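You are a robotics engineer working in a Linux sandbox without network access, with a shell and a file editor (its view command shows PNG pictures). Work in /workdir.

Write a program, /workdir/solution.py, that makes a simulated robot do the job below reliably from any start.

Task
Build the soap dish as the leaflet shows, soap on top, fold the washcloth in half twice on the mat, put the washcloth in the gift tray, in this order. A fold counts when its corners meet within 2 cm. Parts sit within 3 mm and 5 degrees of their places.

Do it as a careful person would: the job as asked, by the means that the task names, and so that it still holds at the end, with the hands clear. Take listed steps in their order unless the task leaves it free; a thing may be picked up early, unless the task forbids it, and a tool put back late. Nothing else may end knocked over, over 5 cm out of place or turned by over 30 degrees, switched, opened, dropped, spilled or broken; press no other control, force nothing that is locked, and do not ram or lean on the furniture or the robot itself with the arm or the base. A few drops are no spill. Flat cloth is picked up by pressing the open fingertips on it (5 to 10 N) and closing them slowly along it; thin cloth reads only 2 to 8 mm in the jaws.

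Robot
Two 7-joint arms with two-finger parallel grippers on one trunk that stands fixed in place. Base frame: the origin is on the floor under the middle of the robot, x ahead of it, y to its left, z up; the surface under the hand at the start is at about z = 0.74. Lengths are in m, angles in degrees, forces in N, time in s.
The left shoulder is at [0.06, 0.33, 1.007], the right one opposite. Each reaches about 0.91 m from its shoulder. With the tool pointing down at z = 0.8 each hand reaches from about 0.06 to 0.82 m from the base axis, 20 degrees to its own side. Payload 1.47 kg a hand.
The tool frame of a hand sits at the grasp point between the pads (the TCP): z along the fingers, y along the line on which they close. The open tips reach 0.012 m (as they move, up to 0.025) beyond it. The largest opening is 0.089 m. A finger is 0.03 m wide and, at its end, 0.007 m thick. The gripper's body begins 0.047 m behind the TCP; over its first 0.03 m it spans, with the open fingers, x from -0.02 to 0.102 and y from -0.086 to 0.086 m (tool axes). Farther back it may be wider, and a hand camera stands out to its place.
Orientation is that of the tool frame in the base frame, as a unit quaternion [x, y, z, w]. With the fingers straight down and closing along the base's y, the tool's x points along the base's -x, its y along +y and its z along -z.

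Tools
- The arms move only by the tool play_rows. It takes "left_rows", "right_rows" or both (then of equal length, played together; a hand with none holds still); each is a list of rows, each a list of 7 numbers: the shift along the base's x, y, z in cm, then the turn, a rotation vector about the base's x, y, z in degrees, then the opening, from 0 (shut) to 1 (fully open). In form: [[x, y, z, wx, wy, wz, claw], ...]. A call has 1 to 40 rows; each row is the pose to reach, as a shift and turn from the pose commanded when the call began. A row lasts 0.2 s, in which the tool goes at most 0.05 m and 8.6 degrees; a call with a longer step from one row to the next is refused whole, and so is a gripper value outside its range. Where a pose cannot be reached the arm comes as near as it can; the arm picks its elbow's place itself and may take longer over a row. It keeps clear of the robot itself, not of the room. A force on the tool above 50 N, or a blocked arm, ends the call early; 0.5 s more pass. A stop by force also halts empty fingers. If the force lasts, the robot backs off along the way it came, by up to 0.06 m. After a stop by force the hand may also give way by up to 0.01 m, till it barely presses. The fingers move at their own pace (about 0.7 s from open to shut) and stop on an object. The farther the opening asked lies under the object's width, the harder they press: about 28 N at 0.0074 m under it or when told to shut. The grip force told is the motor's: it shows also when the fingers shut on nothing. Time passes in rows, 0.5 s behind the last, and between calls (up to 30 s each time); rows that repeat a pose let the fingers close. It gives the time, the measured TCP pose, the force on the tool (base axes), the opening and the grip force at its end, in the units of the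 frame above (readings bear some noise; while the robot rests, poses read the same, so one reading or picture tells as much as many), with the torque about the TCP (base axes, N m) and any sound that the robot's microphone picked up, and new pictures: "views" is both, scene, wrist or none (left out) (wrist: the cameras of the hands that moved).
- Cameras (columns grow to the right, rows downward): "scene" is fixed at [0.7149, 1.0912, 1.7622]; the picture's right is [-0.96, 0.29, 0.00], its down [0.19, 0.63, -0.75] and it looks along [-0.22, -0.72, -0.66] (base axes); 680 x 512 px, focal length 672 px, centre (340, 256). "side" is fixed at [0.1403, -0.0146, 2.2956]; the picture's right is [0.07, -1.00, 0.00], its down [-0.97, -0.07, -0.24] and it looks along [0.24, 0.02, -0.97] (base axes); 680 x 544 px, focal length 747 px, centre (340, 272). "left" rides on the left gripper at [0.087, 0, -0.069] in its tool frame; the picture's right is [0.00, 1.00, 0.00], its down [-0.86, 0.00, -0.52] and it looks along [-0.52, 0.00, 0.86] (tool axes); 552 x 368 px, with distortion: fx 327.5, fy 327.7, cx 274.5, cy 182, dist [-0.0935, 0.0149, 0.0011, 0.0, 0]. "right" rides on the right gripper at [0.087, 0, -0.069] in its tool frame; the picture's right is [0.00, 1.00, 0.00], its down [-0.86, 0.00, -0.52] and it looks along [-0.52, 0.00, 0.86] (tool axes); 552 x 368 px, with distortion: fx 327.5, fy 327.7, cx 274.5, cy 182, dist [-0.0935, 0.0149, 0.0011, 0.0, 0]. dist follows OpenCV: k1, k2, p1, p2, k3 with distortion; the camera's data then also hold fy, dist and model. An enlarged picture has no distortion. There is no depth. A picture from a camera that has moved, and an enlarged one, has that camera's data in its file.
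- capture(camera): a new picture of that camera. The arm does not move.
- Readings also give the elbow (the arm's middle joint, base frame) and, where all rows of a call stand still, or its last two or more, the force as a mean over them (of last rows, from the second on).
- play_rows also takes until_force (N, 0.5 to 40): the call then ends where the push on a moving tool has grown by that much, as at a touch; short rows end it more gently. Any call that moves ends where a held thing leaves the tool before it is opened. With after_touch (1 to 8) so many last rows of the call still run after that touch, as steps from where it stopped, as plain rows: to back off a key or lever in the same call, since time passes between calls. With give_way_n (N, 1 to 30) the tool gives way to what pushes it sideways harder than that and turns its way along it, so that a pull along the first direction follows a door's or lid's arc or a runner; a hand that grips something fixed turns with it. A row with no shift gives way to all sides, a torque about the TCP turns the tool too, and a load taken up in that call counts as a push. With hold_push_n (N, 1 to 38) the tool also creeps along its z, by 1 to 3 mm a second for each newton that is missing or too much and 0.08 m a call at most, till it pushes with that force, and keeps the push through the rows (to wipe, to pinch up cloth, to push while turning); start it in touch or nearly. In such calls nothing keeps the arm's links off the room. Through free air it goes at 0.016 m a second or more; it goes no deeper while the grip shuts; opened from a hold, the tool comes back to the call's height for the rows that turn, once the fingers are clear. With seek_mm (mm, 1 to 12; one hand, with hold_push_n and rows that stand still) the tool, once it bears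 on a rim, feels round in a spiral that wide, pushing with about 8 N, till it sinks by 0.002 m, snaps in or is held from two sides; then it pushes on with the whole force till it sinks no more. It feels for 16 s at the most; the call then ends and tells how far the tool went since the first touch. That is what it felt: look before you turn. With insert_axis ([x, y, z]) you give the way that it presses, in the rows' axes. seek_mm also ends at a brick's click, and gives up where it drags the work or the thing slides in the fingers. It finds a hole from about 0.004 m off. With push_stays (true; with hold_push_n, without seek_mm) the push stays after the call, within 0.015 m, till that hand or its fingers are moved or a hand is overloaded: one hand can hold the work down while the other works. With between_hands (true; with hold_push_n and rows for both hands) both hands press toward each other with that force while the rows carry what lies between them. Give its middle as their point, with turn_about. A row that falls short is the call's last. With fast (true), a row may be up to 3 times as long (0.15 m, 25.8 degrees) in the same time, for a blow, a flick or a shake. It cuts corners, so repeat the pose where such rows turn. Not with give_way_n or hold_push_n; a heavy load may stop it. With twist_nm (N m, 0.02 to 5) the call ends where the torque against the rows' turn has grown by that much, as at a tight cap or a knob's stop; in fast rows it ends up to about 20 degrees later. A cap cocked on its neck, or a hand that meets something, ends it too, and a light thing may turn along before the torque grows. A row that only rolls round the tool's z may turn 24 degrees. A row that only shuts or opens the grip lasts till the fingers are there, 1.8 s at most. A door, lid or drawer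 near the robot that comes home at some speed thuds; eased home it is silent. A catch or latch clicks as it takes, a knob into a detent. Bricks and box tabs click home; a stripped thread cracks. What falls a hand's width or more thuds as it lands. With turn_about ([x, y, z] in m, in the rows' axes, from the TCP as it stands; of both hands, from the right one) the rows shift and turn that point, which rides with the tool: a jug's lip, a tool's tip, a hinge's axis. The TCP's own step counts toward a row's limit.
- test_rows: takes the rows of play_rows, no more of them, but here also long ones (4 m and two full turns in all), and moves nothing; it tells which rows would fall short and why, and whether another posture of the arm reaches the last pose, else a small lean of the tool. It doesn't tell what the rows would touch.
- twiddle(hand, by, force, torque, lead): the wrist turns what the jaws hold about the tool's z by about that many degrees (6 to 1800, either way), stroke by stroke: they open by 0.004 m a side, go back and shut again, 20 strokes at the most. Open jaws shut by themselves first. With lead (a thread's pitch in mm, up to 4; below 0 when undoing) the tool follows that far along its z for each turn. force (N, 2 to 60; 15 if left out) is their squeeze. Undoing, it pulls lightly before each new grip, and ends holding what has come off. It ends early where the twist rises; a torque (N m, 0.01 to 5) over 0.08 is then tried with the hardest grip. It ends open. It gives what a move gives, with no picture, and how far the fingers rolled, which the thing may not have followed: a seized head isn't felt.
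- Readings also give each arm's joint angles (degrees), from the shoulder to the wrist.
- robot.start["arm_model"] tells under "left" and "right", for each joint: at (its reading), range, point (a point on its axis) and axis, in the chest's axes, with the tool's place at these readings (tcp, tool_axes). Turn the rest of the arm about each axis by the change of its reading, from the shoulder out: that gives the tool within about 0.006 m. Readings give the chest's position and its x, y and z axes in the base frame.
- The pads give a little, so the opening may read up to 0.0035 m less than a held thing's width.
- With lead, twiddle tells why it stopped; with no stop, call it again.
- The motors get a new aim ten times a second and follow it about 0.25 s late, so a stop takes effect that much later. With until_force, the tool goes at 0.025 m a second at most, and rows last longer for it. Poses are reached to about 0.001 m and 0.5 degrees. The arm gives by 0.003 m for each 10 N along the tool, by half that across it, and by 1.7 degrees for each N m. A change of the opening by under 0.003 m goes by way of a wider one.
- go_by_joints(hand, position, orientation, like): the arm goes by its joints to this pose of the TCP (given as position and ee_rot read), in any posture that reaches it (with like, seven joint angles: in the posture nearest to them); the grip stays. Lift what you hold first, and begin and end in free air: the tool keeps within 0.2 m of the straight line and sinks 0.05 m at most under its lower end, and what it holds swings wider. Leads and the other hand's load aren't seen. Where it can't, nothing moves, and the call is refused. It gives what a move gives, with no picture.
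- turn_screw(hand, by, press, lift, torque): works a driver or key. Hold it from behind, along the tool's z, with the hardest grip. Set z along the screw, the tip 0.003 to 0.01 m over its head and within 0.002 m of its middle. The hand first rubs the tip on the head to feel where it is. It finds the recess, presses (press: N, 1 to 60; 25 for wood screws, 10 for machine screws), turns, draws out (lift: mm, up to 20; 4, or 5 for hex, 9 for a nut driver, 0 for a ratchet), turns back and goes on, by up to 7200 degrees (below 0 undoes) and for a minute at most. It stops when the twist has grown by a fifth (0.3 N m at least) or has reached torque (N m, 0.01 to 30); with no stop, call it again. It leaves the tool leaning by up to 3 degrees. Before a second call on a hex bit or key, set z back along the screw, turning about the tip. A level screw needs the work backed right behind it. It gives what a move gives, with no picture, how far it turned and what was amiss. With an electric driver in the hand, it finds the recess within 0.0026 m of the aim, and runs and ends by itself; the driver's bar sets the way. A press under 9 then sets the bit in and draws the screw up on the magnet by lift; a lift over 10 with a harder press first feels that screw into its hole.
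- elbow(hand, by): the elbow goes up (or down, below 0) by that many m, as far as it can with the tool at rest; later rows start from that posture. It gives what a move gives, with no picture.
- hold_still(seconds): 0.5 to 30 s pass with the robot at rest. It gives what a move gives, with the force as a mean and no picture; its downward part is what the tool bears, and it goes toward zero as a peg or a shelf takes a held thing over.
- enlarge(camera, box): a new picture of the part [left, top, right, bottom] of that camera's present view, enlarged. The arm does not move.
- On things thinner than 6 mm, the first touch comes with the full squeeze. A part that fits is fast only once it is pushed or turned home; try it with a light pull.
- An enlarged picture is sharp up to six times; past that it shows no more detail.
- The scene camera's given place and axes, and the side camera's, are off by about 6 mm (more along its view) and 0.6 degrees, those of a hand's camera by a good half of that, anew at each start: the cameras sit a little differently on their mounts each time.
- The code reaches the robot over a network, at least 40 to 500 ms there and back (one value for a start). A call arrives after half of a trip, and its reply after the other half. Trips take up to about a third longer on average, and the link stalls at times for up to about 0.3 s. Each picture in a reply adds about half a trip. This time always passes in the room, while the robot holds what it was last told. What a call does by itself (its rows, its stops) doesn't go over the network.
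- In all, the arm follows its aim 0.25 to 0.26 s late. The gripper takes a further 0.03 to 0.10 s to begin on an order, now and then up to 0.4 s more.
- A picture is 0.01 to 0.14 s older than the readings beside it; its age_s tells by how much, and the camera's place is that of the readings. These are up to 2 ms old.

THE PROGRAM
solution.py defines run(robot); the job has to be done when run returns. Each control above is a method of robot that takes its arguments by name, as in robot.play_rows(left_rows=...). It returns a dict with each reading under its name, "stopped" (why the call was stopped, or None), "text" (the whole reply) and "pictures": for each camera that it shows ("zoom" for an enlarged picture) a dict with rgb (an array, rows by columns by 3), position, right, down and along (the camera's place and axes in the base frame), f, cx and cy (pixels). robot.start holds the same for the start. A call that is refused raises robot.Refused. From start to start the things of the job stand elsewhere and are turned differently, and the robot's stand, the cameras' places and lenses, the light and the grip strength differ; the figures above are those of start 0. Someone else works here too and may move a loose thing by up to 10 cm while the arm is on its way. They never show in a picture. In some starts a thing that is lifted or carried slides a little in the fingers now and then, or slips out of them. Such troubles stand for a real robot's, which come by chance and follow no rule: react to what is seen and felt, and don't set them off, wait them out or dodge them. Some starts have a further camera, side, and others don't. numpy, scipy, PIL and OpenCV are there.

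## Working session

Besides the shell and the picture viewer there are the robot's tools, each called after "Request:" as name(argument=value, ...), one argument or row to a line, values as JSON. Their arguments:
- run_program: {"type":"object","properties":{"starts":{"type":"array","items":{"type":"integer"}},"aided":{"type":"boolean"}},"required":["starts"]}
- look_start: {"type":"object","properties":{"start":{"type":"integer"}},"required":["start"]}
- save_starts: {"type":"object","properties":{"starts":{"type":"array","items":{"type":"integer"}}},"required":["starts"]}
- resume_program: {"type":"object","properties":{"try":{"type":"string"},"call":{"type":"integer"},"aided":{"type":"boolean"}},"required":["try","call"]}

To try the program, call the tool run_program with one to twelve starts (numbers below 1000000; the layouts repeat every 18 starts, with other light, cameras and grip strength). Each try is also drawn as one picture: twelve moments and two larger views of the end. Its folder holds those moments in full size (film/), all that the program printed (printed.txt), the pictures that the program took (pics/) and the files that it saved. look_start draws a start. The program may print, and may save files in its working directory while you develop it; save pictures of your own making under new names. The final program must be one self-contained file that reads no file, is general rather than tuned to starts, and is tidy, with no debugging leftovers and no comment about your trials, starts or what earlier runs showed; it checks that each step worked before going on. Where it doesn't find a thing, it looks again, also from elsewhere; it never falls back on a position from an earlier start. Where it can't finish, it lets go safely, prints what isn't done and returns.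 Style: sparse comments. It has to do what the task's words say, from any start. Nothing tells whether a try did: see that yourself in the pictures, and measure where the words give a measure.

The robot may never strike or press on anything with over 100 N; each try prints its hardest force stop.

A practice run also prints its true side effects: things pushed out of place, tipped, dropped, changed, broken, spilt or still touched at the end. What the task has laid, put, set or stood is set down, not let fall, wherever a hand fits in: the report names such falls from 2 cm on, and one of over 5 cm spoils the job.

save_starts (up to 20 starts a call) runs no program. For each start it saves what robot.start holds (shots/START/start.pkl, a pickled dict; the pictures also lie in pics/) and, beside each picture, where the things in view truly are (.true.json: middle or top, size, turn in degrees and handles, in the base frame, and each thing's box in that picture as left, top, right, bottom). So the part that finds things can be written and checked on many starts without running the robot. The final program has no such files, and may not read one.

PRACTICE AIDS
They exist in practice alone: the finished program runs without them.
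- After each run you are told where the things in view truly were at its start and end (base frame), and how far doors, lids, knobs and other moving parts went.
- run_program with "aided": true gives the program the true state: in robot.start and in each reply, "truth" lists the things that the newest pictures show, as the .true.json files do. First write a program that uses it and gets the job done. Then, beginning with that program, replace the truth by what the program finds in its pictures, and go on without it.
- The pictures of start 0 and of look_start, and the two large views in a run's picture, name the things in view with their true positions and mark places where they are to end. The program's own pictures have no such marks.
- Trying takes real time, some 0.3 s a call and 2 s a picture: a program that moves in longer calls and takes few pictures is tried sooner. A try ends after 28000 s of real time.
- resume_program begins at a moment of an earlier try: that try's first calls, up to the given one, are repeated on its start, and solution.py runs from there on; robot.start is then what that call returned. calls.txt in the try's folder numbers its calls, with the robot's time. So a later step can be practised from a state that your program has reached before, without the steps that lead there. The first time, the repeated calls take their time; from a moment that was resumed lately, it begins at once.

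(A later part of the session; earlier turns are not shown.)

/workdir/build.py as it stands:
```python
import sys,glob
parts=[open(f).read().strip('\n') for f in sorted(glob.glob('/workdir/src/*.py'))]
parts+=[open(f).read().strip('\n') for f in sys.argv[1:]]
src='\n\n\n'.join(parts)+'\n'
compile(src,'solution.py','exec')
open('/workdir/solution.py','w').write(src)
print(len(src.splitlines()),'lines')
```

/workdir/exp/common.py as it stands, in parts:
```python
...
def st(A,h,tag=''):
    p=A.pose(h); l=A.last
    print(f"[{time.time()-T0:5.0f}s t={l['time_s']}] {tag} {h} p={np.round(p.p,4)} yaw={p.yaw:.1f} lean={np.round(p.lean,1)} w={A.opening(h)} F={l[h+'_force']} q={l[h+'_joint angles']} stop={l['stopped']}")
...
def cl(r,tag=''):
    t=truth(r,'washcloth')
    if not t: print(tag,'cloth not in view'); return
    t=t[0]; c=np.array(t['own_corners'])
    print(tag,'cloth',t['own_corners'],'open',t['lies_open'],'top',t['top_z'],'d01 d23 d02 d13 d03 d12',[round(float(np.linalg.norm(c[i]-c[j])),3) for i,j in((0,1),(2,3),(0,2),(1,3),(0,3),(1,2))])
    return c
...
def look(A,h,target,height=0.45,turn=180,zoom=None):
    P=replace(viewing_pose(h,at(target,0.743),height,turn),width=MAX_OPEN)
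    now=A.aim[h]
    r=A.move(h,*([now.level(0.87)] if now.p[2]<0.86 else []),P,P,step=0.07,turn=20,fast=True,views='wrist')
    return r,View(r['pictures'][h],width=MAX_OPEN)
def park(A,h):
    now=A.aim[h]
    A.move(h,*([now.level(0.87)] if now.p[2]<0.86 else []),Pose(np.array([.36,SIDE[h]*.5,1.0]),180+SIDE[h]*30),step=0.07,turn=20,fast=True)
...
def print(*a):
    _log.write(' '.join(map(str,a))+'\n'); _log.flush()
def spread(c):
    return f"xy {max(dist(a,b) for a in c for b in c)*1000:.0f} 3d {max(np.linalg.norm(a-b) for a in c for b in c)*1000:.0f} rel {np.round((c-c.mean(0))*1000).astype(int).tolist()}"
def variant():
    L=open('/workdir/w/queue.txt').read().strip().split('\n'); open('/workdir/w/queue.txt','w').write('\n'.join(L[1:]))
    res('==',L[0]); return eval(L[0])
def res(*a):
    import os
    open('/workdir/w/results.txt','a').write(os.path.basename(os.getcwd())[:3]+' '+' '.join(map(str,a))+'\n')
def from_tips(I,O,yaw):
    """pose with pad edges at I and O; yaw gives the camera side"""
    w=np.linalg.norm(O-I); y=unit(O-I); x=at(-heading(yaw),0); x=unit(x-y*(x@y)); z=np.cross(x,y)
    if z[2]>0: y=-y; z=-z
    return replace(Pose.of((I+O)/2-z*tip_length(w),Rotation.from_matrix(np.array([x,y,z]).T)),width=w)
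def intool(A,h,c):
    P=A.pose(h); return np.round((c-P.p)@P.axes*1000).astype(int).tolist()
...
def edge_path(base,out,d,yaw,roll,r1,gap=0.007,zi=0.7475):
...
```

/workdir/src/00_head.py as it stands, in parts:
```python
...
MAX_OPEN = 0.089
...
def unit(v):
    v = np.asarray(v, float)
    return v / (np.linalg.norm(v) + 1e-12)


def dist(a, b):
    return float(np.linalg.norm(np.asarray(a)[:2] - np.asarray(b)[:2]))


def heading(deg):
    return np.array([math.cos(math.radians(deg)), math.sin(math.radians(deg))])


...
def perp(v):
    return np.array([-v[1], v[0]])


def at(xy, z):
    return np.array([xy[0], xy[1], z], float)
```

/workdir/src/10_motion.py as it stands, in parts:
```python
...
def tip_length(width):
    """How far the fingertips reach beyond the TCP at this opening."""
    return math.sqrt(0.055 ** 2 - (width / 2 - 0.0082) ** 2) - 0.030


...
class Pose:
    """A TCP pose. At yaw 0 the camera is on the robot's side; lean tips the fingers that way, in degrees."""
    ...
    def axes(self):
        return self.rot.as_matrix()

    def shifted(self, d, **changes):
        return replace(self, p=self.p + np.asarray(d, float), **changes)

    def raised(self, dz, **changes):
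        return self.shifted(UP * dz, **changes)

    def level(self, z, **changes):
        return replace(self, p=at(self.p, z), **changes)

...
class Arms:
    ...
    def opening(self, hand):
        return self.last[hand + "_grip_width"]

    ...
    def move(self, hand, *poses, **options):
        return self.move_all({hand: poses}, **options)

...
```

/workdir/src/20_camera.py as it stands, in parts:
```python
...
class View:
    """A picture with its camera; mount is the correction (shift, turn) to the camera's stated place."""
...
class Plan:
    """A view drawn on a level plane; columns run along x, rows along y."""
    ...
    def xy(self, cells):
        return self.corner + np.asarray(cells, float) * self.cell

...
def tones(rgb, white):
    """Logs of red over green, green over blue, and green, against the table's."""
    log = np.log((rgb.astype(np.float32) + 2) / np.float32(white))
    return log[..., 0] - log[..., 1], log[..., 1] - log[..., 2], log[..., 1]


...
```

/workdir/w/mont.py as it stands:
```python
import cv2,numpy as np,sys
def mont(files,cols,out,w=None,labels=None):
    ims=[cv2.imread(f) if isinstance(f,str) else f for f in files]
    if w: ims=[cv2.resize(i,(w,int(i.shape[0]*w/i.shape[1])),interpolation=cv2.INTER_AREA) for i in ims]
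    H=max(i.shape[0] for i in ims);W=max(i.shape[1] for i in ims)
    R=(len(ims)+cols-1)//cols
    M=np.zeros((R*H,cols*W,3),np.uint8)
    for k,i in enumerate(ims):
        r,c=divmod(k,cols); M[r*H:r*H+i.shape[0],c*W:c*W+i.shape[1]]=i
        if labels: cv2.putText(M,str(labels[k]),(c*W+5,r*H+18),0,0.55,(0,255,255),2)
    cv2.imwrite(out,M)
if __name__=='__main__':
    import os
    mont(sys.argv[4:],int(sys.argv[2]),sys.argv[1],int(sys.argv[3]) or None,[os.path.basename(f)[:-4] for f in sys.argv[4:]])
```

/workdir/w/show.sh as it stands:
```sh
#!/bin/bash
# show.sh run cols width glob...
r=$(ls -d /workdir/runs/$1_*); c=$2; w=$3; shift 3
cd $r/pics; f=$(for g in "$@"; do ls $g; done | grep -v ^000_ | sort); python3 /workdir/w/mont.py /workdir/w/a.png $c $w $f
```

Request:
resume_program(
  try="runs/007_start0",
  call=131,
  aided=true,
)

```text
start 0: the program ran to its end; ended at 278 s after 13 calls; force stops 0; side effects: none; picture: runs/017_start0/film.png
truly, at the start (base frame, m): slat middle [0.403, 0.363, 0.748], turned 105.0 degrees; slat middle [0.499, 0.493, 0.748], turned -110.0 degrees; slat middle [0.47, 0.079, 0.75], turned -99.0 degrees; slat middle [0.611, -0.007, 0.75], turned 156.0 degrees; slat middle [0.536, -0.074, 0.75], turned 140.0 degrees; slat middle [0.431, 0.251, 0.748], turned -61.0 degrees; orange soap middle [0.611, -0.426, 0.757], turned 67.0 degrees; washcloth middle [0.668, 0.293, 0.759], its own corners [[0.671, 0.287, 0.743], [0.7, 0.17, 0.743], [0.569, 0.339, 0.743], [0.737, 0.418, 0.744]], 34% lying open; mat top [0.562, -0.04, 0.742], turned 90.0 degrees; gift tray inside top [0.611, -0.426, 0.744], turned -105.0 degrees; soap dish middle [0.452, -0.382, 0.752], turned 75.0 degrees; gift tray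 middle [0.549, -0.409, 0.752], turned 75.0 degrees
truly, at the end (base frame, m): slat middle [0.463, -0.344, 0.761], turned -105.0 degrees; slat middle [0.469, -0.319, 0.761], turned 75.0 degrees; slat middle [0.449, -0.394, 0.761], turned -106.0 degrees; slat middle [0.442, -0.42, 0.761], turned 75.0 degrees; slat middle [0.437, -0.445, 0.765], turned 74.0 degrees; slat middle [0.456, -0.369, 0.761], turned -105.0 degrees; orange soap middle [0.452, -0.382, 0.783], turned 75.0 degrees; washcloth middle [0.522, 0.006, 0.753], its own corners [[0.466, 0.113, 0.751], [0.455, 0.025, 0.764], [0.453, 0.042, 0.757], [0.462, 0.114, 0.757]], 32% lying open; mat top [0.562, -0.04, 0.742], turned 90.0 degrees; gift tray inside top [0.611, -0.426, 0.744], turned -105.0 degrees; soap dish middle [0.452, -0.382, 0.752], turned 75.0 degrees; gift tray middle [0.549, -0.409, 0.752], turned 75.0 degrees; leaflet middle [0.878, 0.007, 0.873], turned -92.0 degrees
```

```bash
cd /workdir; cat w/results.txt; grep -v cloth runs/017_start0/log.txt | cut -c1-250; w/show.sh 017 4 390 '*.png'
```

```text
017 == dict()
017 w [0.0042, 0.0] [[6, -1, 21], [12, 0, 13]]
017 end xy 117 3d 143 rel [[2, 57, -43], [2, -59, 36], [-3, -55, 44], [-2, 58, -37]]
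017 rel xy 89 3d 90 rel [[7, 39, -6], [-4, -49, 7], [-6, -32, 0], [3, 40, 0]]
017 look xy 89 3d 90 rel [[7, 39, -6], [-4, -49, 7], [-6, -32, 0], [3, 40, 0]]
[   18s t=254.8] touch left p=[ 0.4707 -0.1792  0.7706] yaw=0.3 lean=[0.1 9.9] w=0.0287 F=[-0.5, -0.6, 2.4] q=[35.2, 62.4, 34.1, 59.9, -36.9, 75.4, -111.2] stop=stopped in row 6 (left hand): the force on the tool changed by as much as was asked; the 
[   46s t=259.7] touch right p=[ 0.5113 -0.2791  0.8654] yaw=170.3 lean=[0.1 6.3] w=0.0289 F=[0.4, -0.9, -0.4] q=[61.5, 9.3, -58.5, 128.9, 19.6, 47.4, -0.4] stop=None
[   63s t=262.3] shut left p=[ 0.4727 -0.1503  0.7745] yaw=-0.2 lean=[  0.5 -20. ] w=0.0042 F=[1.0, 1.6, 8.8] q=[6.5, 50.0, 45.1, 101.4, -35.9, 29.9, -114.6] stop=None
[   63s t=262.3] shut right p=[ 0.5119 -0.2509  0.845 ] yaw=-180.0 lean=[  0.2 -20. ] w=0.0 F=[-0.5, -0.5, -0.3] q=[74.2, 22.1, -59.1, 124.6, -0.7, 49.2, 16.6] stop=None
[   81s t=265.5]  left p=[ 0.4695 -0.1505  0.8106] yaw=0.1 lean=[-0.3 -7.5] w=0.0042 F=[1.0, -0.4, -0.1] q=[14.1, 47.2, 43.9, 90.8, -33.3, 50.7, -112.7] stop=None
[   81s t=265.5]  right p=[ 0.5605 -0.1822  0.8415] yaw=-179.8 lean=[-0.2 -6.2] w=0.0 F=[0.2, -1.3, 0.6] q=[-28.1, 31.0, 52.7, 110.4, -36.0, 57.9, 42.4] stop=None
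[  104s t=269.2]  left p=[0.4729 0.0068 0.8497] yaw=1.4 lean=[ -1.2 -24.7] w=0.0038 F=[2.5, 7.1, -9.2] q=[20.9, 13.9, 12.1, 125.2, 35.0, 33.6, -174.5] stop=None
[  104s t=269.2]  right p=[ 0.5829 -0.0136  0.8623] yaw=-179.0 lean=[ -0.3 -20.7] w=0.0 F=[-2.2, -8.2, 9.3] q=[13.3, 52.0, 41.9, 67.0, -45.5, 89.6, 54.3] stop=None
```

View /workdir/w/a.png

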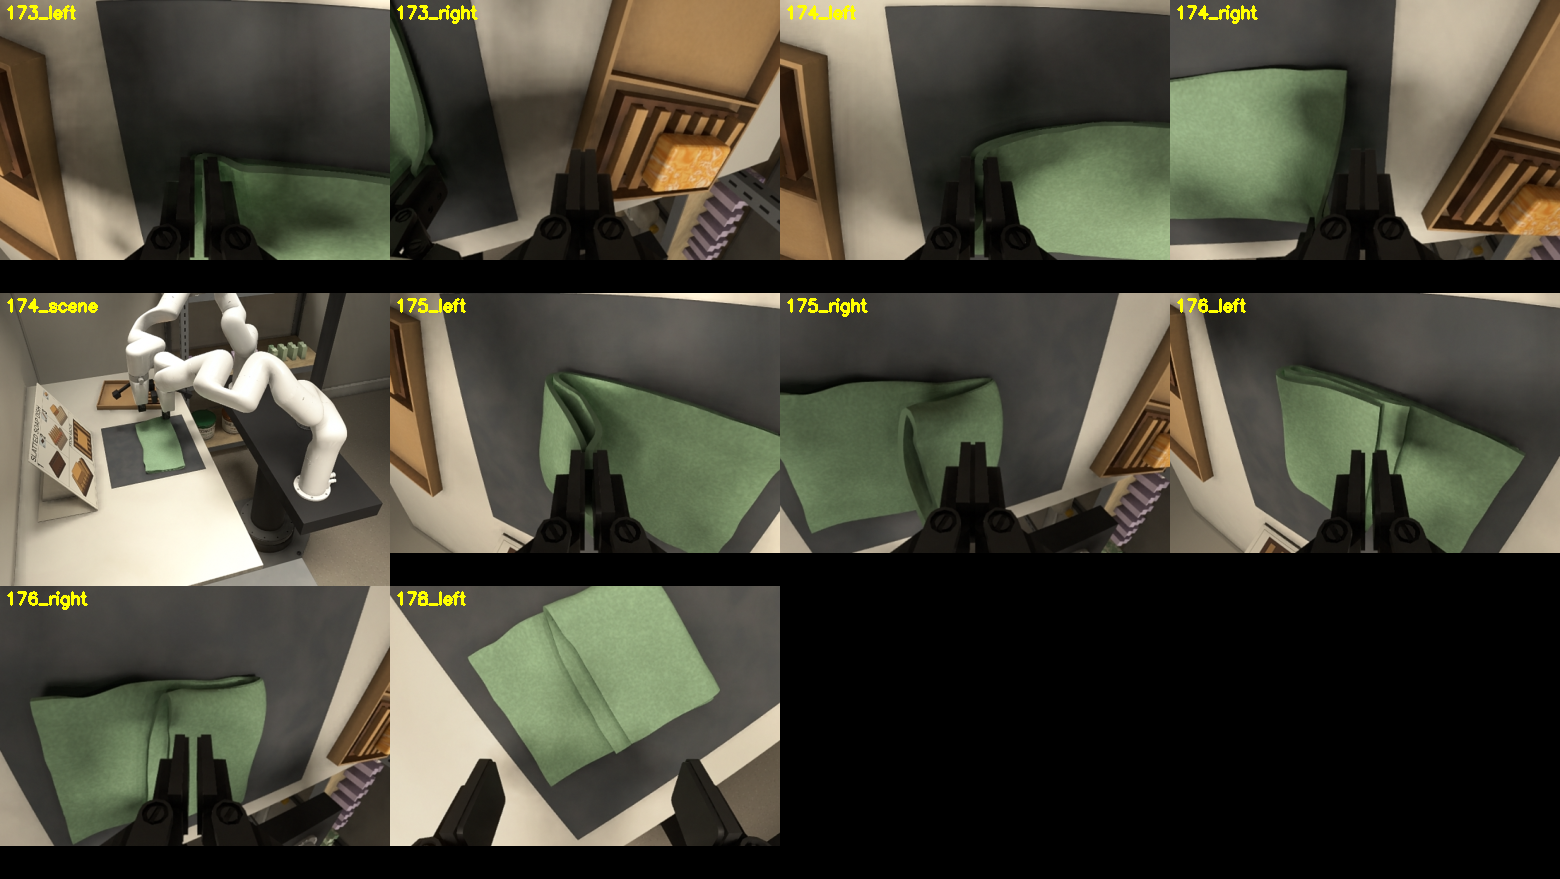

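```bash
cd /workdir
cat > exp/e10.py <<'E'
def run(robot):
    V=variant()
    A=Arms(robot); s=robot.start
    c=cl(s); X=np.array([1.,0]); Y=np.array([0,1.])
    k=c[[1,2],:2].mean(0); goal=c[[0,3],:2].mean(0); out=-Y; h='left'
    d=V.get('d',0.023); inset=V.get('inset',0.012)
    push,rest=edge_path(k+X*inset,out,d,180,V.get('roll',20),V.get('r1',0.012))
    park(A,'right')
    P=push[0]
    A.move(h,A.aim[h].level(max(0.83,A.aim[h].p[2])),P.level(0.83),P.level(0.83),step=0.07,turn=20,fast=True); A.move(h,P.raised(0.012),P.raised(0.012),step=0.025)
    A.move(h,A.aim[h].raised(-0.02),step=0.004,until_force=5); st(A,h,'touch')
    off=A.aim[h].p-P.p
    r=A.move(h,*[q.shifted(off) for q in push[1:]+rest],turn=8,hold_push_n=6,views='wrist')
    c=cl(r); res('w',A.opening(h),intool(A,'left',c[[1,2]]))
    L=dist(k,goal); dirn=unit(goal-k); uend=L-V.get('short',0.012); zend=V.get('zend',0.012); lend=V.get('lean',35)
    def way(u,hh,lean,w=0):
        tip=at(k+X*inset+dirn*u,0.754+hh); P=Pose(tip,180,tuple(dirn*lean),w)
        return P.shifted(-0.025*P.axes[:,2])
    us=np.linspace(0.03,uend,10)
    prof=[(u,min(V.get('arc',0.8)*math.sqrt(u*(L-u)),V.get('slope',0.9)*(uend-u)+zend),np.interp(u,[0.03,0.08,0.2],[0,10,-lend])) for u in us]
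    r=A.move(h,*[way(*p) for p in prof[:7]],step=0.025,views='wrist'); cl(r,'mid'); st(A,h)
    r=A.move(h,*[way(*p) for p in prof[7:]],step=0.02,views='wrist'); res('end',spread(cl(r))); st(A,h)
    r=A.move(h,way(uend,zend+0.002,-lend,0.012),way(uend+0.01,zend+0.003,-lend,0.016),way(uend+0.035,zend+0.01,-lend,0.016),way(uend+0.04,0.07,-lend/2,0.016),step=0.012); st(A,h)
    r,v=look(A,'left',[.53,.04],0.22); res('look',spread(cl(r)))
E
: > w/results.txt; printf "dict()\ndict(inset=0.03,lean=20)" > w/queue.txt; python3 build.py exp/common.py exp/e10.py
```

```text
436 lines
```

Request:
resume_program(
  try="runs/007_start0",
  call=131,
  aided=true,
)

```text
start 0: the program ran to its end; ended at 265 s after 9 calls; force stops 0; side effects: none; picture: runs/018_start0/film.png
truly, at the start (base frame, m): slat middle [0.403, 0.363, 0.748], turned 105.0 degrees; slat middle [0.499, 0.493, 0.748], turned -110.0 degrees; slat middle [0.47, 0.079, 0.75], turned -99.0 degrees; slat middle [0.611, -0.007, 0.75], turned 156.0 degrees; slat middle [0.536, -0.074, 0.75], turned 140.0 degrees; slat middle [0.431, 0.251, 0.748], turned -61.0 degrees; orange soap middle [0.611, -0.426, 0.757], turned 67.0 degrees; washcloth middle [0.668, 0.293, 0.759], its own corners [[0.671, 0.287, 0.743], [0.7, 0.17, 0.743], [0.569, 0.339, 0.743], [0.737, 0.418, 0.744]], 34% lying open; mat top [0.562, -0.04, 0.742], turned 90.0 degrees; gift tray inside top [0.611, -0.426, 0.744], turned -105.0 degrees; soap dish middle [0.452, -0.382, 0.752], turned 75.0 degrees; gift tray middle [0.549, -0.409, 0.752], turned 75.0 degrees
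truly, at the end (base frame, m): slat middle [0.463, -0.344, 0.761], turned -105.0 degrees; slat middle [0.469, -0.319, 0.761], turned 75.0 degrees; slat middle [0.449, -0.394, 0.761], turned -106.0 degrees; slat middle [0.442, -0.42, 0.761], turned 75.0 degrees; slat middle [0.437, -0.445, 0.765], turned 74.0 degrees; slat middle [0.456, -0.369, 0.761], turned -105.0 degrees; orange soap middle [0.452, -0.382, 0.783], turned 75.0 degrees; washcloth middle [0.524, 0.035, 0.755], its own corners [[0.466, 0.114, 0.746], [0.464, 0.1, 0.763], [0.462, 0.117, 0.758], [0.461, 0.114, 0.753]], 26% lying open; mat top [0.562, -0.04, 0.742], turned 90.0 degrees; gift tray inside top [0.611, -0.426, 0.744], turned -105.0 degrees; soap dish middle [0.452, -0.382, 0.752], turned 75.0 degrees; gift tray middle [0.549, -0.409, 0.752], turned 75.0 degrees; leaflet middle [0.878, 0.007, 0.873], turned -92.0 degrees
```

Request:
resume_program(
  try="runs/007_start0",
  call=131,
  aided=true,
)

```text
start 0: the program ran to its end; ended at 265 s after 9 calls; force stops 0; side effects: none; picture: runs/019_start0/film.png
truly, at the start (base frame, m): slat middle [0.403, 0.363, 0.748], turned 105.0 degrees; slat middle [0.499, 0.493, 0.748], turned -110.0 degrees; slat middle [0.47, 0.079, 0.75], turned -99.0 degrees; slat middle [0.611, -0.007, 0.75], turned 156.0 degrees; slat middle [0.536, -0.074, 0.75], turned 140.0 degrees; slat middle [0.431, 0.251, 0.748], turned -61.0 degrees; orange soap middle [0.611, -0.426, 0.757], turned 67.0 degrees; washcloth middle [0.668, 0.293, 0.759], its own corners [[0.671, 0.287, 0.743], [0.7, 0.17, 0.743], [0.569, 0.339, 0.743], [0.737, 0.418, 0.744]], 34% lying open; mat top [0.562, -0.04, 0.742], turned 90.0 degrees; gift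 tray inside top [0.611, -0.426, 0.744], turned -105.0 degrees; soap dish middle [0.452, -0.382, 0.752], turned 75.0 degrees; gift tray middle [0.549, -0.409, 0.752], turned 75.0 degrees
truly, at the end (base frame, m): slat middle [0.463, -0.344, 0.761], turned -105.0 degrees; slat middle [0.469, -0.319, 0.761], turned 75.0 degrees; slat middle [0.449, -0.394, 0.761], turned -106.0 degrees; slat middle [0.442, -0.42, 0.761], turned 75.0 degrees; slat middle [0.437, -0.445, 0.765], turned 74.0 degrees; slat middle [0.456, -0.369, 0.761], turned -105.0 degrees; orange soap middle [0.452, -0.382, 0.783], turned 75.0 degrees; washcloth middle [0.515, 0.015, 0.753], its own corners [[0.466, 0.114, 0.747], [0.426, -0.102, 0.745], [0.467, 0.124, 0.758], [0.463, 0.114, 0.754]], 34% lying open; mat top [0.562, -0.04, 0.742], turned 90.0 degrees; gift tray inside top [0.611, -0.426, 0.744], turned -105.0 degrees; soap dish middle [0.452, -0.382, 0.752], turned 75.0 degrees; gift tray middle [0.549, -0.409, 0.752], turned 75.0 degrees; leaflet middle [0.878, 0.007, 0.873], turned -92.0 degrees
```

```bash
cd /workdir; cat w/results.txt; python3 w/mont.py w/a.png 4 390 $(ls runs/018_start0/pics/*left.png runs/019_start0/pics/*left.png | grep -v /000_)
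```

```text
018 == dict()
018 w 0.0035 [[-10, 1, 23], [-14, 1, 13]]
018 end xy 14 3d 25 rel [[2, 4, -11], [2, -9, 3], [-2, 0, 13], [-2, 4, -4]]
018 look xy 17 3d 22 rel [[3, 3, -9], [1, -11, 8], [-1, 6, 3], [-2, 3, -2]]
019 == dict(inset=0.03,lean=20)
019 w 0.0027 [[-23, 12, 28], [-29, 4, 9]]
019 end xy 222 3d 224 rel [[11, 54, -7], [-28, -164, -11], [8, 55, 16], [8, 54, 0]]
019 look xy 230 3d 230 rel [[11, 52, -4], [-30, -164, -6], [12, 62, 7], [8, 52, 3]]
```

View /workdir/w/a.png

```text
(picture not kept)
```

```bash
cd /workdir
cat >> exp/common.py <<'E'
def edge_path2(base,out,d,pre,yaw,roll,r1,gap=0.007,zi=0.7475,zo=0.7425):
    def P(shift,r,a=None):
        I=at(base-out*(d+shift),zi)
        a=math.degrees(math.atan2(zo-zi,max(r,0.022))) if a is None else a
        return from_tips(I,I+at(out*r*math.cos(math.radians(a)),r*math.sin(math.radians(a))),yaw)
    a1=math.degrees(math.atan2(zo-zi,0.022)); r0=d+pre+gap
    push=[P(s,r0) for s in np.linspace(0,pre,4 if pre else 1)]+[P(pre,r) for r in np.linspace(r0,r1,4)[1:]]
    return push,[P(pre,r1+(0.0005-r1)*t,a1+(roll-a1)*t) for t in (.25,.5,.75,1)]
E
python3 - <<'E'
s=open('/workdir/exp/e10.py').read()
s=s.replace("edge_path(k+X*inset,out,d,180,","edge_path2(k+X*inset,out,d,V.get('pre',0),180,")
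s=s.replace("V.get('slope',0.9)*(uend-u)+zend)","V.get('slope',0.9)*max(0,uend-V.get('drag',0)-u)+zend)").replace("uend,10)","uend,14)").replace("prof[:7]","prof[:9]").replace("prof[7:]","prof[9:]")
open('/workdir/exp/e10.py','w').write(s)
E
: > w/results.txt; printf "dict(d=.018,pre=.012,r1=.015,drag=.05,short=.008)\ndict(d=.021,pre=.012,r1=.018,roll=30,drag=.0,short=.008)" > w/queue.txt; python3 build.py exp/common.py exp/e10.py
```

```text
444 lines
```

Request:
resume_program(
  try="runs/007_start0",
  call=131,
  aided=true,
)

```text
start 0: the program ran to its end; ended at 267 s after 9 calls; force stops 0; side effects: none; picture: runs/020_start0/film.png
truly, at the start (base frame, m): slat middle [0.403, 0.363, 0.748], turned 105.0 degrees; slat middle [0.499, 0.493, 0.748], turned -110.0 degrees; slat middle [0.47, 0.079, 0.75], turned -99.0 degrees; slat middle [0.611, -0.007, 0.75], turned 156.0 degrees; slat middle [0.536, -0.074, 0.75], turned 140.0 degrees; slat middle [0.431, 0.251, 0.748], turned -61.0 degrees; orange soap middle [0.611, -0.426, 0.757], turned 67.0 degrees; washcloth middle [0.668, 0.293, 0.759], its own corners [[0.671, 0.287, 0.743], [0.7, 0.17, 0.743], [0.569, 0.339, 0.743], [0.737, 0.418, 0.744]], 34% lying open; mat top [0.562, -0.04, 0.742], turned 90.0 degrees; gift tray inside top [0.611, -0.426, 0.744], turned -105.0 degrees; soap dish middle [0.452, -0.382, 0.752], turned 75.0 degrees; gift tray middle [0.549, -0.409, 0.752], turned 75.0 degrees
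truly, at the end (base frame, m): slat middle [0.463, -0.344, 0.761], turned -105.0 degrees; slat middle [0.469, -0.319, 0.761], turned 75.0 degrees; slat middle [0.449, -0.394, 0.761], turned -106.0 degrees; slat middle [0.442, -0.42, 0.761], turned 75.0 degrees; slat middle [0.437, -0.445, 0.765], turned 74.0 degrees; slat middle [0.456, -0.369, 0.761], turned -105.0 degrees; orange soap middle [0.452, -0.382, 0.783], turned 75.0 degrees; washcloth middle [0.523, 0.046, 0.754], its own corners [[0.467, 0.117, 0.745], [0.466, 0.118, 0.763], [0.461, 0.126, 0.758], [0.473, 0.148, 0.743]], 28% lying open; mat top [0.562, -0.04, 0.742], turned 90.0 degrees; gift tray inside top [0.611, -0.426, 0.744], turned -105.0 degrees; soap dish middle [0.452, -0.382, 0.752], turned 75.0 degrees; gift tray middle [0.549, -0.409, 0.752], turned 75.0 degrees; leaflet middle [0.878, 0.007, 0.873], turned -92.0 degrees
```

Request:
resume_program(
  try="runs/007_start0",
  call=131,
  aided=true,
)

```text
start 0: the program ran to its end; ended at 267 s after 9 calls; force stops 0; side effects: none; picture: runs/021_start0/film.png
truly, at the start (base frame, m): slat middle [0.403, 0.363, 0.748], turned 105.0 degrees; slat middle [0.499, 0.493, 0.748], turned -110.0 degrees; slat middle [0.47, 0.079, 0.75], turned -99.0 degrees; slat middle [0.611, -0.007, 0.75], turned 156.0 degrees; slat middle [0.536, -0.074, 0.75], turned 140.0 degrees; slat middle [0.431, 0.251, 0.748], turned -61.0 degrees; orange soap middle [0.611, -0.426, 0.757], turned 67.0 degrees; washcloth middle [0.668, 0.293, 0.759], its own corners [[0.671, 0.287, 0.743], [0.7, 0.17, 0.743], [0.569, 0.339, 0.743], [0.737, 0.418, 0.744]], 34% lying open; mat top [0.562, -0.04, 0.742], turned 90.0 degrees; gift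 tray inside top [0.611, -0.426, 0.744], turned -105.0 degrees; soap dish middle [0.452, -0.382, 0.752], turned 75.0 degrees; gift tray middle [0.549, -0.409, 0.752], turned 75.0 degrees
truly, at the end (base frame, m): slat middle [0.463, -0.344, 0.761], turned -105.0 degrees; slat middle [0.469, -0.319, 0.761], turned 75.0 degrees; slat middle [0.449, -0.394, 0.761], turned -106.0 degrees; slat middle [0.442, -0.42, 0.761], turned 75.0 degrees; slat middle [0.437, -0.445, 0.765], turned 74.0 degrees; slat middle [0.456, -0.369, 0.761], turned -105.0 degrees; orange soap middle [0.452, -0.382, 0.783], turned 75.0 degrees; washcloth middle [0.525, 0.041, 0.754], its own corners [[0.466, 0.114, 0.746], [0.467, 0.114, 0.763], [0.463, 0.126, 0.756], [0.462, 0.115, 0.752]], 26% lying open; mat top [0.562, -0.04, 0.742], turned 90.0 degrees; gift tray inside top [0.611, -0.426, 0.744], turned -105.0 degrees; soap dish middle [0.452, -0.382, 0.752], turned 75.0 degrees; gift tray middle [0.549, -0.409, 0.752], turned 75.0 degrees; leaflet middle [0.878, 0.007, 0.873], turned -92.0 degrees
```

```bash
cd /workdir; cat w/results.txt; python3 w/mont.py w/a.png 4 390 $(ls runs/020_start0/pics/*left.png runs/021_start0/pics/*left.png | grep -v /000_)
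```

```text
020 == dict(d=.018,pre=.012,r1=.015,drag=.05,short=.008)
020 w 0.0043 [[-6, 1, 15], [-15, 0, 12]]
020 end xy 36 3d 45 rel [[0, -5, -12], [1, -11, 12], [-7, -8, 14], [6, 25, -14]]
020 look xy 32 3d 37 rel [[0, -10, -7], [-1, -9, 11], [-6, -1, 6], [6, 21, -9]]
021 == dict(d=.021,pre=.012,r1=.018,roll=30,drag=.0,short=.008)
021 w 0.0043 [[-6, 0, 18], [-14, 0, 12]]
021 end xy 10 3d 29 rel [[0, 1, -15], [5, -4, 9], [-3, 0, 14], [-3, 2, -8]]
021 look xy 13 3d 17 rel [[2, -3, -8], [3, -3, 9], [-2, 9, 2], [-3, -2, -2]]
```

View /workdir/w/a.png

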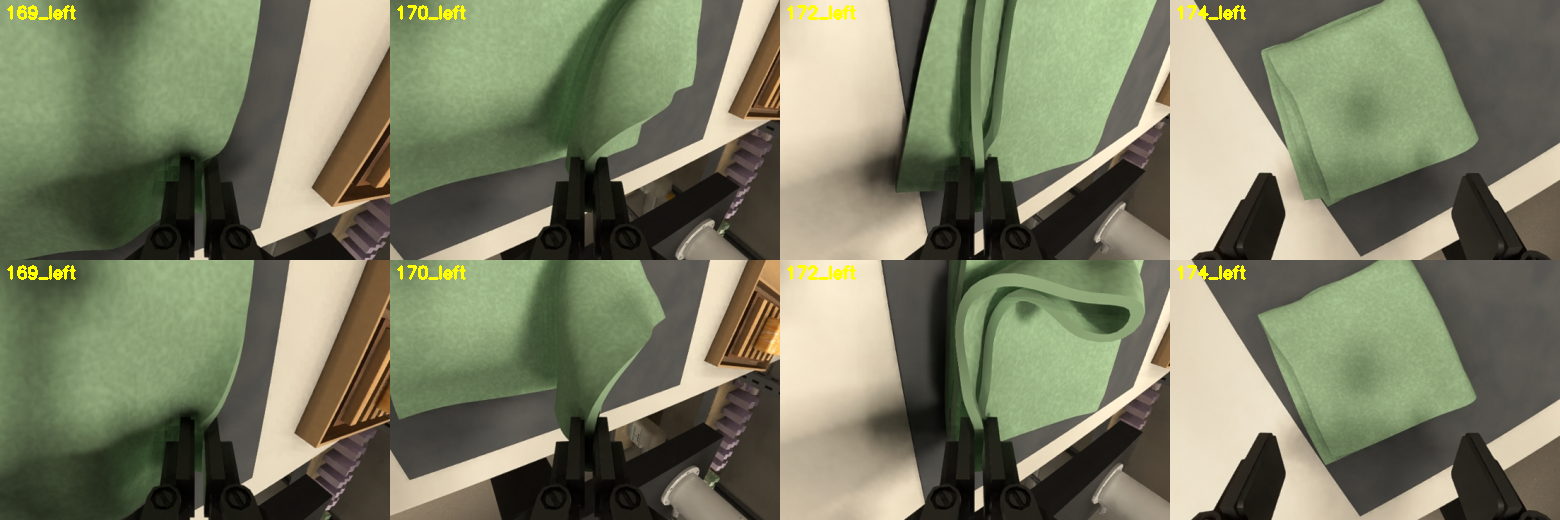

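```bash
cd /workdir
tail -3 runs/021_start0/calls.txt | cut -c1-200
cat >> exp/common.py <<'E'
def cloth_pts(v,centre,z=0.755):
    pl=Plan(v,centre,0.16,z); a,b,l=tones(cv2.blur(pl.rgb,(3,3)),[210,200,188])
    m=cv2.morphologyEx(((a<-0.12)&pl.seen).astype(np.uint8),cv2.MORPH_OPEN,np.ones((3,3)))>0
    return pl.points[m][:,:2]
def abcd(c,e):
    """along e and across, in layer order"""
    q=c[[0,3,2,1]][:,:2]-c[0,:2]
    return f"ABCD along {np.round(q@e*1000).astype(int).tolist()} across {np.round(q@perp(e)*1000).astype(int).tolist()} xy {max(dist(a,b) for a in c for b in c)*1000:.0f}"
E
cat > exp/e11.py <<'E'
def run(robot):
    V=variant()
    A=Arms(robot); s=robot.start
    c=cl(s); X=np.array([1.,0]); Y=np.array([0,1.]); h='right'
    pts=cloth_pts(View(s['pictures']['left'],width=MAX_OPEN),[.53,.04])
    mid=pts[np.abs(pts[:,0]-0.535)<0.02]; base=np.array([V.get('x',0.53),np.percentile(mid[:,1],0.3)]); print(base,pts.min(0),pts.max(0))
    res('before',abcd(c,Y))
    park(A,'left')
    out=-Y; yaw=180; d=V.get('d',0.03)
    push,rest=edge_path2(base,out,d,0,yaw,V.get('roll',15),V.get('r1',0.02),gap=0.01,zi=0.752)
    P=push[0]
    A.move(h,A.aim[h].level(max(0.83,A.aim[h].p[2])),P.level(0.83),P.level(0.83),step=0.07,turn=20,fast=True); A.move(h,P.raised(0.025),P.raised(0.025),step=0.025)
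    A.move(h,A.aim[h].raised(-0.035),step=0.004,until_force=5); st(A,h,'touch')
    off=A.aim[h].p-P.p; print(off)
    r=A.move(h,*[q.shifted(off) for q in push[1:]+rest],turn=8,hold_push_n=6,views='wrist')
    res('w',A.opening(h),abcd(cl(r),Y))
    def way(xy,z,yaw,lean,w=0):
        P=Pose(at(xy,z),yaw,tuple(lean),w); return P.shifted(-0.025*P.axes[:,2])
    g=base-out*d
    r=A.move(h,way(g+Y*0.01,0.80,180,(0,0)),way(g+Y*0.05,0.87,180,(0,0)),way(g+Y*0.07,0.93,180,(0,0)),step=0.025,views='both'); res('hang',spread(cl(r)))
    T=np.array([0.611,-0.426]); e=heading(-105); y2=180-15; end=T+e*(0.078-d); lean=-e*V.get('lean',0); drop=0.125; z0=0.746+drop
    prof=[(-(drop-0.03)-0.09,z0+0.04),(-(drop-0.03)-0.01,z0-0.03),(-0.012,0.772),(0,0.762)]
    W=[way(end+e*u,z,y2,lean) for u,z in prof]
    r=A.move(h,W[0].level(0.96),W[0],W[0],step=0.03,views='wrist'); cl(r)
    r=A.move(h,*W[1:],step=0.015,views='wrist'); res('laid',abcd(cl(r),-e))
    a=A.aim[h]
    r=A.move(h,replace(a,width=0.03),a.shifted(at(e*0.02,0.004),width=0.03),a.shifted(at(e*0.03,0.07),width=0.03),step=0.012); st(A,h)
    r,v=look(A,h,T,0.25); res('look',abcd(cl(r),-e))
E
: > w/results.txt; printf "dict()\ndict(lean=30)" > w/queue.txt; python3 build.py exp/common.py exp/e11.py
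```

```text
138 262.6 s play_rows
139 265.2 s play_rows
140 266.8 s play_rows
456 lines
```

Request:
resume_program(
  try="runs/021_start0",
  call=140,
  aided=true,
)

```text
start 0: the program ran to its end; ended at 293 s after 10 calls; force stops 0; side effects: none; picture: runs/022_start0/film.png
truly, at the start (base frame, m): slat middle [0.403, 0.363, 0.748], turned 105.0 degrees; slat middle [0.499, 0.493, 0.748], turned -110.0 degrees; slat middle [0.47, 0.079, 0.75], turned -99.0 degrees; slat middle [0.611, -0.007, 0.75], turned 156.0 degrees; slat middle [0.536, -0.074, 0.75], turned 140.0 degrees; slat middle [0.431, 0.251, 0.748], turned -61.0 degrees; orange soap middle [0.611, -0.426, 0.757], turned 67.0 degrees; washcloth middle [0.668, 0.293, 0.759], its own corners [[0.671, 0.287, 0.743], [0.7, 0.17, 0.743], [0.569, 0.339, 0.743], [0.737, 0.418, 0.744]], 34% lying open; mat top [0.562, -0.04, 0.742], turned 90.0 degrees; gift tray inside top [0.611, -0.426, 0.744], turned -105.0 degrees; soap dish middle [0.452, -0.382, 0.752], turned 75.0 degrees; gift tray middle [0.549, -0.409, 0.752], turned 75.0 degrees
truly, at the end (base frame, m): slat middle [0.463, -0.344, 0.761], turned -105.0 degrees; slat middle [0.469, -0.319, 0.761], turned 75.0 degrees; slat middle [0.449, -0.395, 0.761], turned -106.0 degrees; slat middle [0.442, -0.42, 0.761], turned 75.0 degrees; slat middle [0.437, -0.446, 0.765], turned 74.0 degrees; slat middle [0.456, -0.369, 0.761], turned -105.0 degrees; orange soap middle [0.452, -0.382, 0.783], turned 75.0 degrees; washcloth middle [0.614, -0.413, 0.756], its own corners [[0.579, -0.315, 0.755], [0.583, -0.337, 0.767], [0.599, -0.314, 0.768], [0.582, -0.316, 0.762]], 28% lying open; mat top [0.562, -0.04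, 0.742], turned 90.0 degrees; gift tray inside top [0.611, -0.426, 0.744], turned -105.0 degrees; gift tray middle [0.549, -0.409, 0.752], turned 75.0 degrees; soap dish middle [0.452, -0.382, 0.752], turned 75.0 degrees
```

Request:
resume_program(
  try="runs/021_start0",
  call=140,
  aided=true,
)

```text
start 0: the program ran to its end; ended at 294 s after 10 calls; force stops 0; side effects: none; picture: runs/023_start0/film.png
truly, at the start (base frame, m): slat middle [0.403, 0.363, 0.748], turned 105.0 degrees; slat middle [0.499, 0.493, 0.748], turned -110.0 degrees; slat middle [0.47, 0.079, 0.75], turned -99.0 degrees; slat middle [0.611, -0.007, 0.75], turned 156.0 degrees; slat middle [0.536, -0.074, 0.75], turned 140.0 degrees; slat middle [0.431, 0.251, 0.748], turned -61.0 degrees; orange soap middle [0.611, -0.426, 0.757], turned 67.0 degrees; washcloth middle [0.668, 0.293, 0.759], its own corners [[0.671, 0.287, 0.743], [0.7, 0.17, 0.743], [0.569, 0.339, 0.743], [0.737, 0.418, 0.744]], 34% lying open; mat top [0.562, -0.04, 0.742], turned 90.0 degrees; gift tray inside top [0.611, -0.426, 0.744], turned -105.0 degrees; soap dish middle [0.452, -0.382, 0.752], turned 75.0 degrees; gift tray middle [0.549, -0.409, 0.752], turned 75.0 degrees
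truly, at the end (base frame, m): slat middle [0.463, -0.344, 0.761], turned -105.0 degrees; slat middle [0.469, -0.319, 0.761], turned 75.0 degrees; slat middle [0.449, -0.394, 0.761], turned -106.0 degrees; slat middle [0.442, -0.42, 0.761], turned 75.0 degrees; slat middle [0.437, -0.445, 0.765], turned 74.0 degrees; slat middle [0.456, -0.369, 0.761], turned -105.0 degrees; orange soap middle [0.452, -0.382, 0.783], turned 75.0 degrees; washcloth middle [0.613, -0.41, 0.756], its own corners [[0.571, -0.315, 0.755], [0.585, -0.332, 0.769], [0.593, -0.312, 0.768], [0.579, -0.315, 0.765]], 28% lying open; mat top [0.562, -0.04, 0.742], turned 90.0 degrees; gift tray inside top [0.611, -0.426, 0.744], turned -105.0 degrees; gift tray middle [0.549, -0.409, 0.752], turned 75.0 degrees; soap dish middle [0.452, -0.382, 0.752], turned 75.0 degrees
```

```bash
cd /workdir; cat w/results.txt; python3 w/mont.py w/a.png 5 310 $(ls runs/022_start0/pics/*right.png runs/023_start0/pics/*right.png | grep -v /000_)
```

```text
022 == dict()
022 before ABCD along [0, 1, 12, 0] across [0, 4, 3, -1] xy 13
022 w 0.0084 ABCD along [0, 1, 12, -4] across [0, 4, 3, 0] xy 16
022 hang xy 18 3d 29 rel [[-4, -9, -5], [2, 8, 18], [6, 5, -7], [-5, -3, -5]]
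022 laid ABCD along [0, 0, 6, -11] across [0, -4, -19, -13] xy 20
022 look ABCD along [0, 0, 6, -20] across [0, -3, -19, -10] xy 28
023 == dict(lean=30)
023 before ABCD along [0, 1, 12, 0] across [0, 4, 3, -1] xy 13
023 w 0.008 ABCD along [0, 1, 12, -5] across [0, 3, 3, 0] xy 17
023 hang xy 19 3d 29 rel [[-5, -9, -5], [6, 7, 17], [3, 5, -7], [-5, -2, -6]]
023 laid ABCD along [0, 2, 9, -13] across [0, -8, -20, -18] xy 22
023 look ABCD along [0, 2, 9, -13] across [0, -8, -20, -18] xy 22
```

View /workdir/w/a.png

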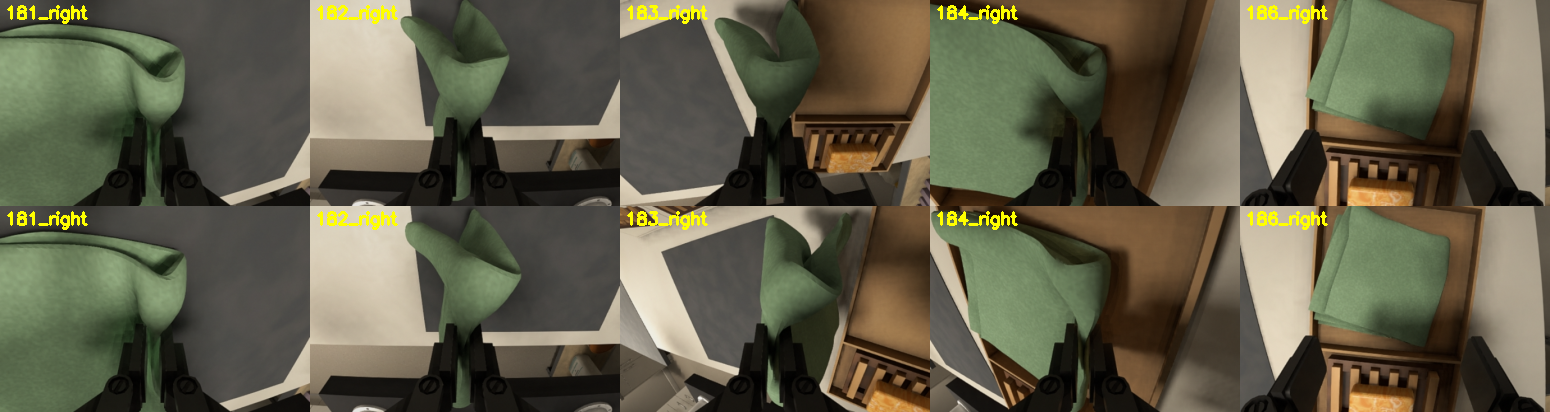

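```bash
cd /workdir
cat > exp/e12.py <<'E'
def run(robot):
    V=variant()
    A=Arms(robot); s=robot.start
    c=cl(s); X=np.array([1.,0]); Y=np.array([0,1.]); h='right'
    res('before',abcd(c,Y))
    park(A,'left')
    k=c[:,:2].mean(0); out=heading(135); d=V.get('d',0.04)
    T=np.array([0.611,-0.426]); eb=V.get('eb',120); e=heading(eb)
    if V.get('straddle'):
        yaw=135; W0=V.get('w',0.06); g=k-out*V['straddle']; d=V['straddle']
        P=Pose(at(g,0.7425+tip_length(W0)),yaw,width=W0); push=[P]; rest=[replace(P,width=W0*(1-t)) for t in np.linspace(0,1,7)[1:]]
    else:
        yaw=225
        push,rest=edge_path2(k,out,d,0,yaw,V.get('roll',30),V.get('r1',0.028),gap=0.016,zi=0.753)
    P=push[0]
    A.move(h,A.aim[h].level(max(0.83,A.aim[h].p[2])),P.level(0.83),P.level(0.83),step=0.07,turn=20,fast=True); A.move(h,P.raised(0.025),P.raised(0.025),step=0.025)
    A.move(h,A.aim[h].raised(-0.035),step=0.004,until_force=5); st(A,h,'touch')
    off=A.aim[h].p-P.p; print(off)
    r=A.move(h,*[q.shifted(off) for q in push[1:]+rest],turn=8,hold_push_n=V.get('f',6),views='wrist')
    c=cl(r); res('w',A.opening(h),intool(A,h,c[[0,3,2,1]]))
    def way(xy,z,yaw,lean,w=0):
        P=Pose(at(xy,z),yaw,tuple(lean),w); return P.shifted(-0.025*P.axes[:,2])
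    g=k-out*d; y2=yaw+eb-135; drop=0.21-d; z0=0.746+drop
    r=A.move(h,way(g-out*0.01,0.80,yaw,(0,0)),way(g-out*0.05,0.88,yaw,(0,0)),way(g-out*0.08,z0+0.04,yaw,(0,0)),step=0.025,views='both'); res('hang',spread(cl(r)))
    end=T+e*(0.106-d); lean=-e*V.get('lean',30)
    prof=[(-(drop-0.03)-0.09,z0+0.04,0),(-(drop-0.03)-0.01,z0-0.035,.5),(-0.02,0.78,1),(0,0.766,1)]
    W=[way(end+e*u,z,y2,lean*t) for u,z,t in prof]
    r=A.move(h,W[0],W[0],step=0.03,views='wrist'); cl(r)
    r=A.move(h,*W[1:],step=0.015,views='wrist'); res('laid',spread(cl(r)))
    a=A.aim[h]
    if V.get('straddle'): r=A.move(h,replace(a,width=0.05),a.raised(0.07,width=0.05),step=0.012)
    else: r=A.move(h,a.raised(0.007,width=0.025),a.shifted(at(e*0.025,0.022),width=0.025),a.shifted(at(e*0.04,0.07),width=0.025),step=0.012); st(A,h)
    r,v=look(A,h,T,0.25); res('look',abcd(cl(r),heading(eb-45)))
E
: > w/results.txt; printf "dict()\ndict(straddle=0.010,lean=0,f=4)" > w/queue.txt; python3 build.py exp/common.py exp/e12.py
```

```text
461 lines
```

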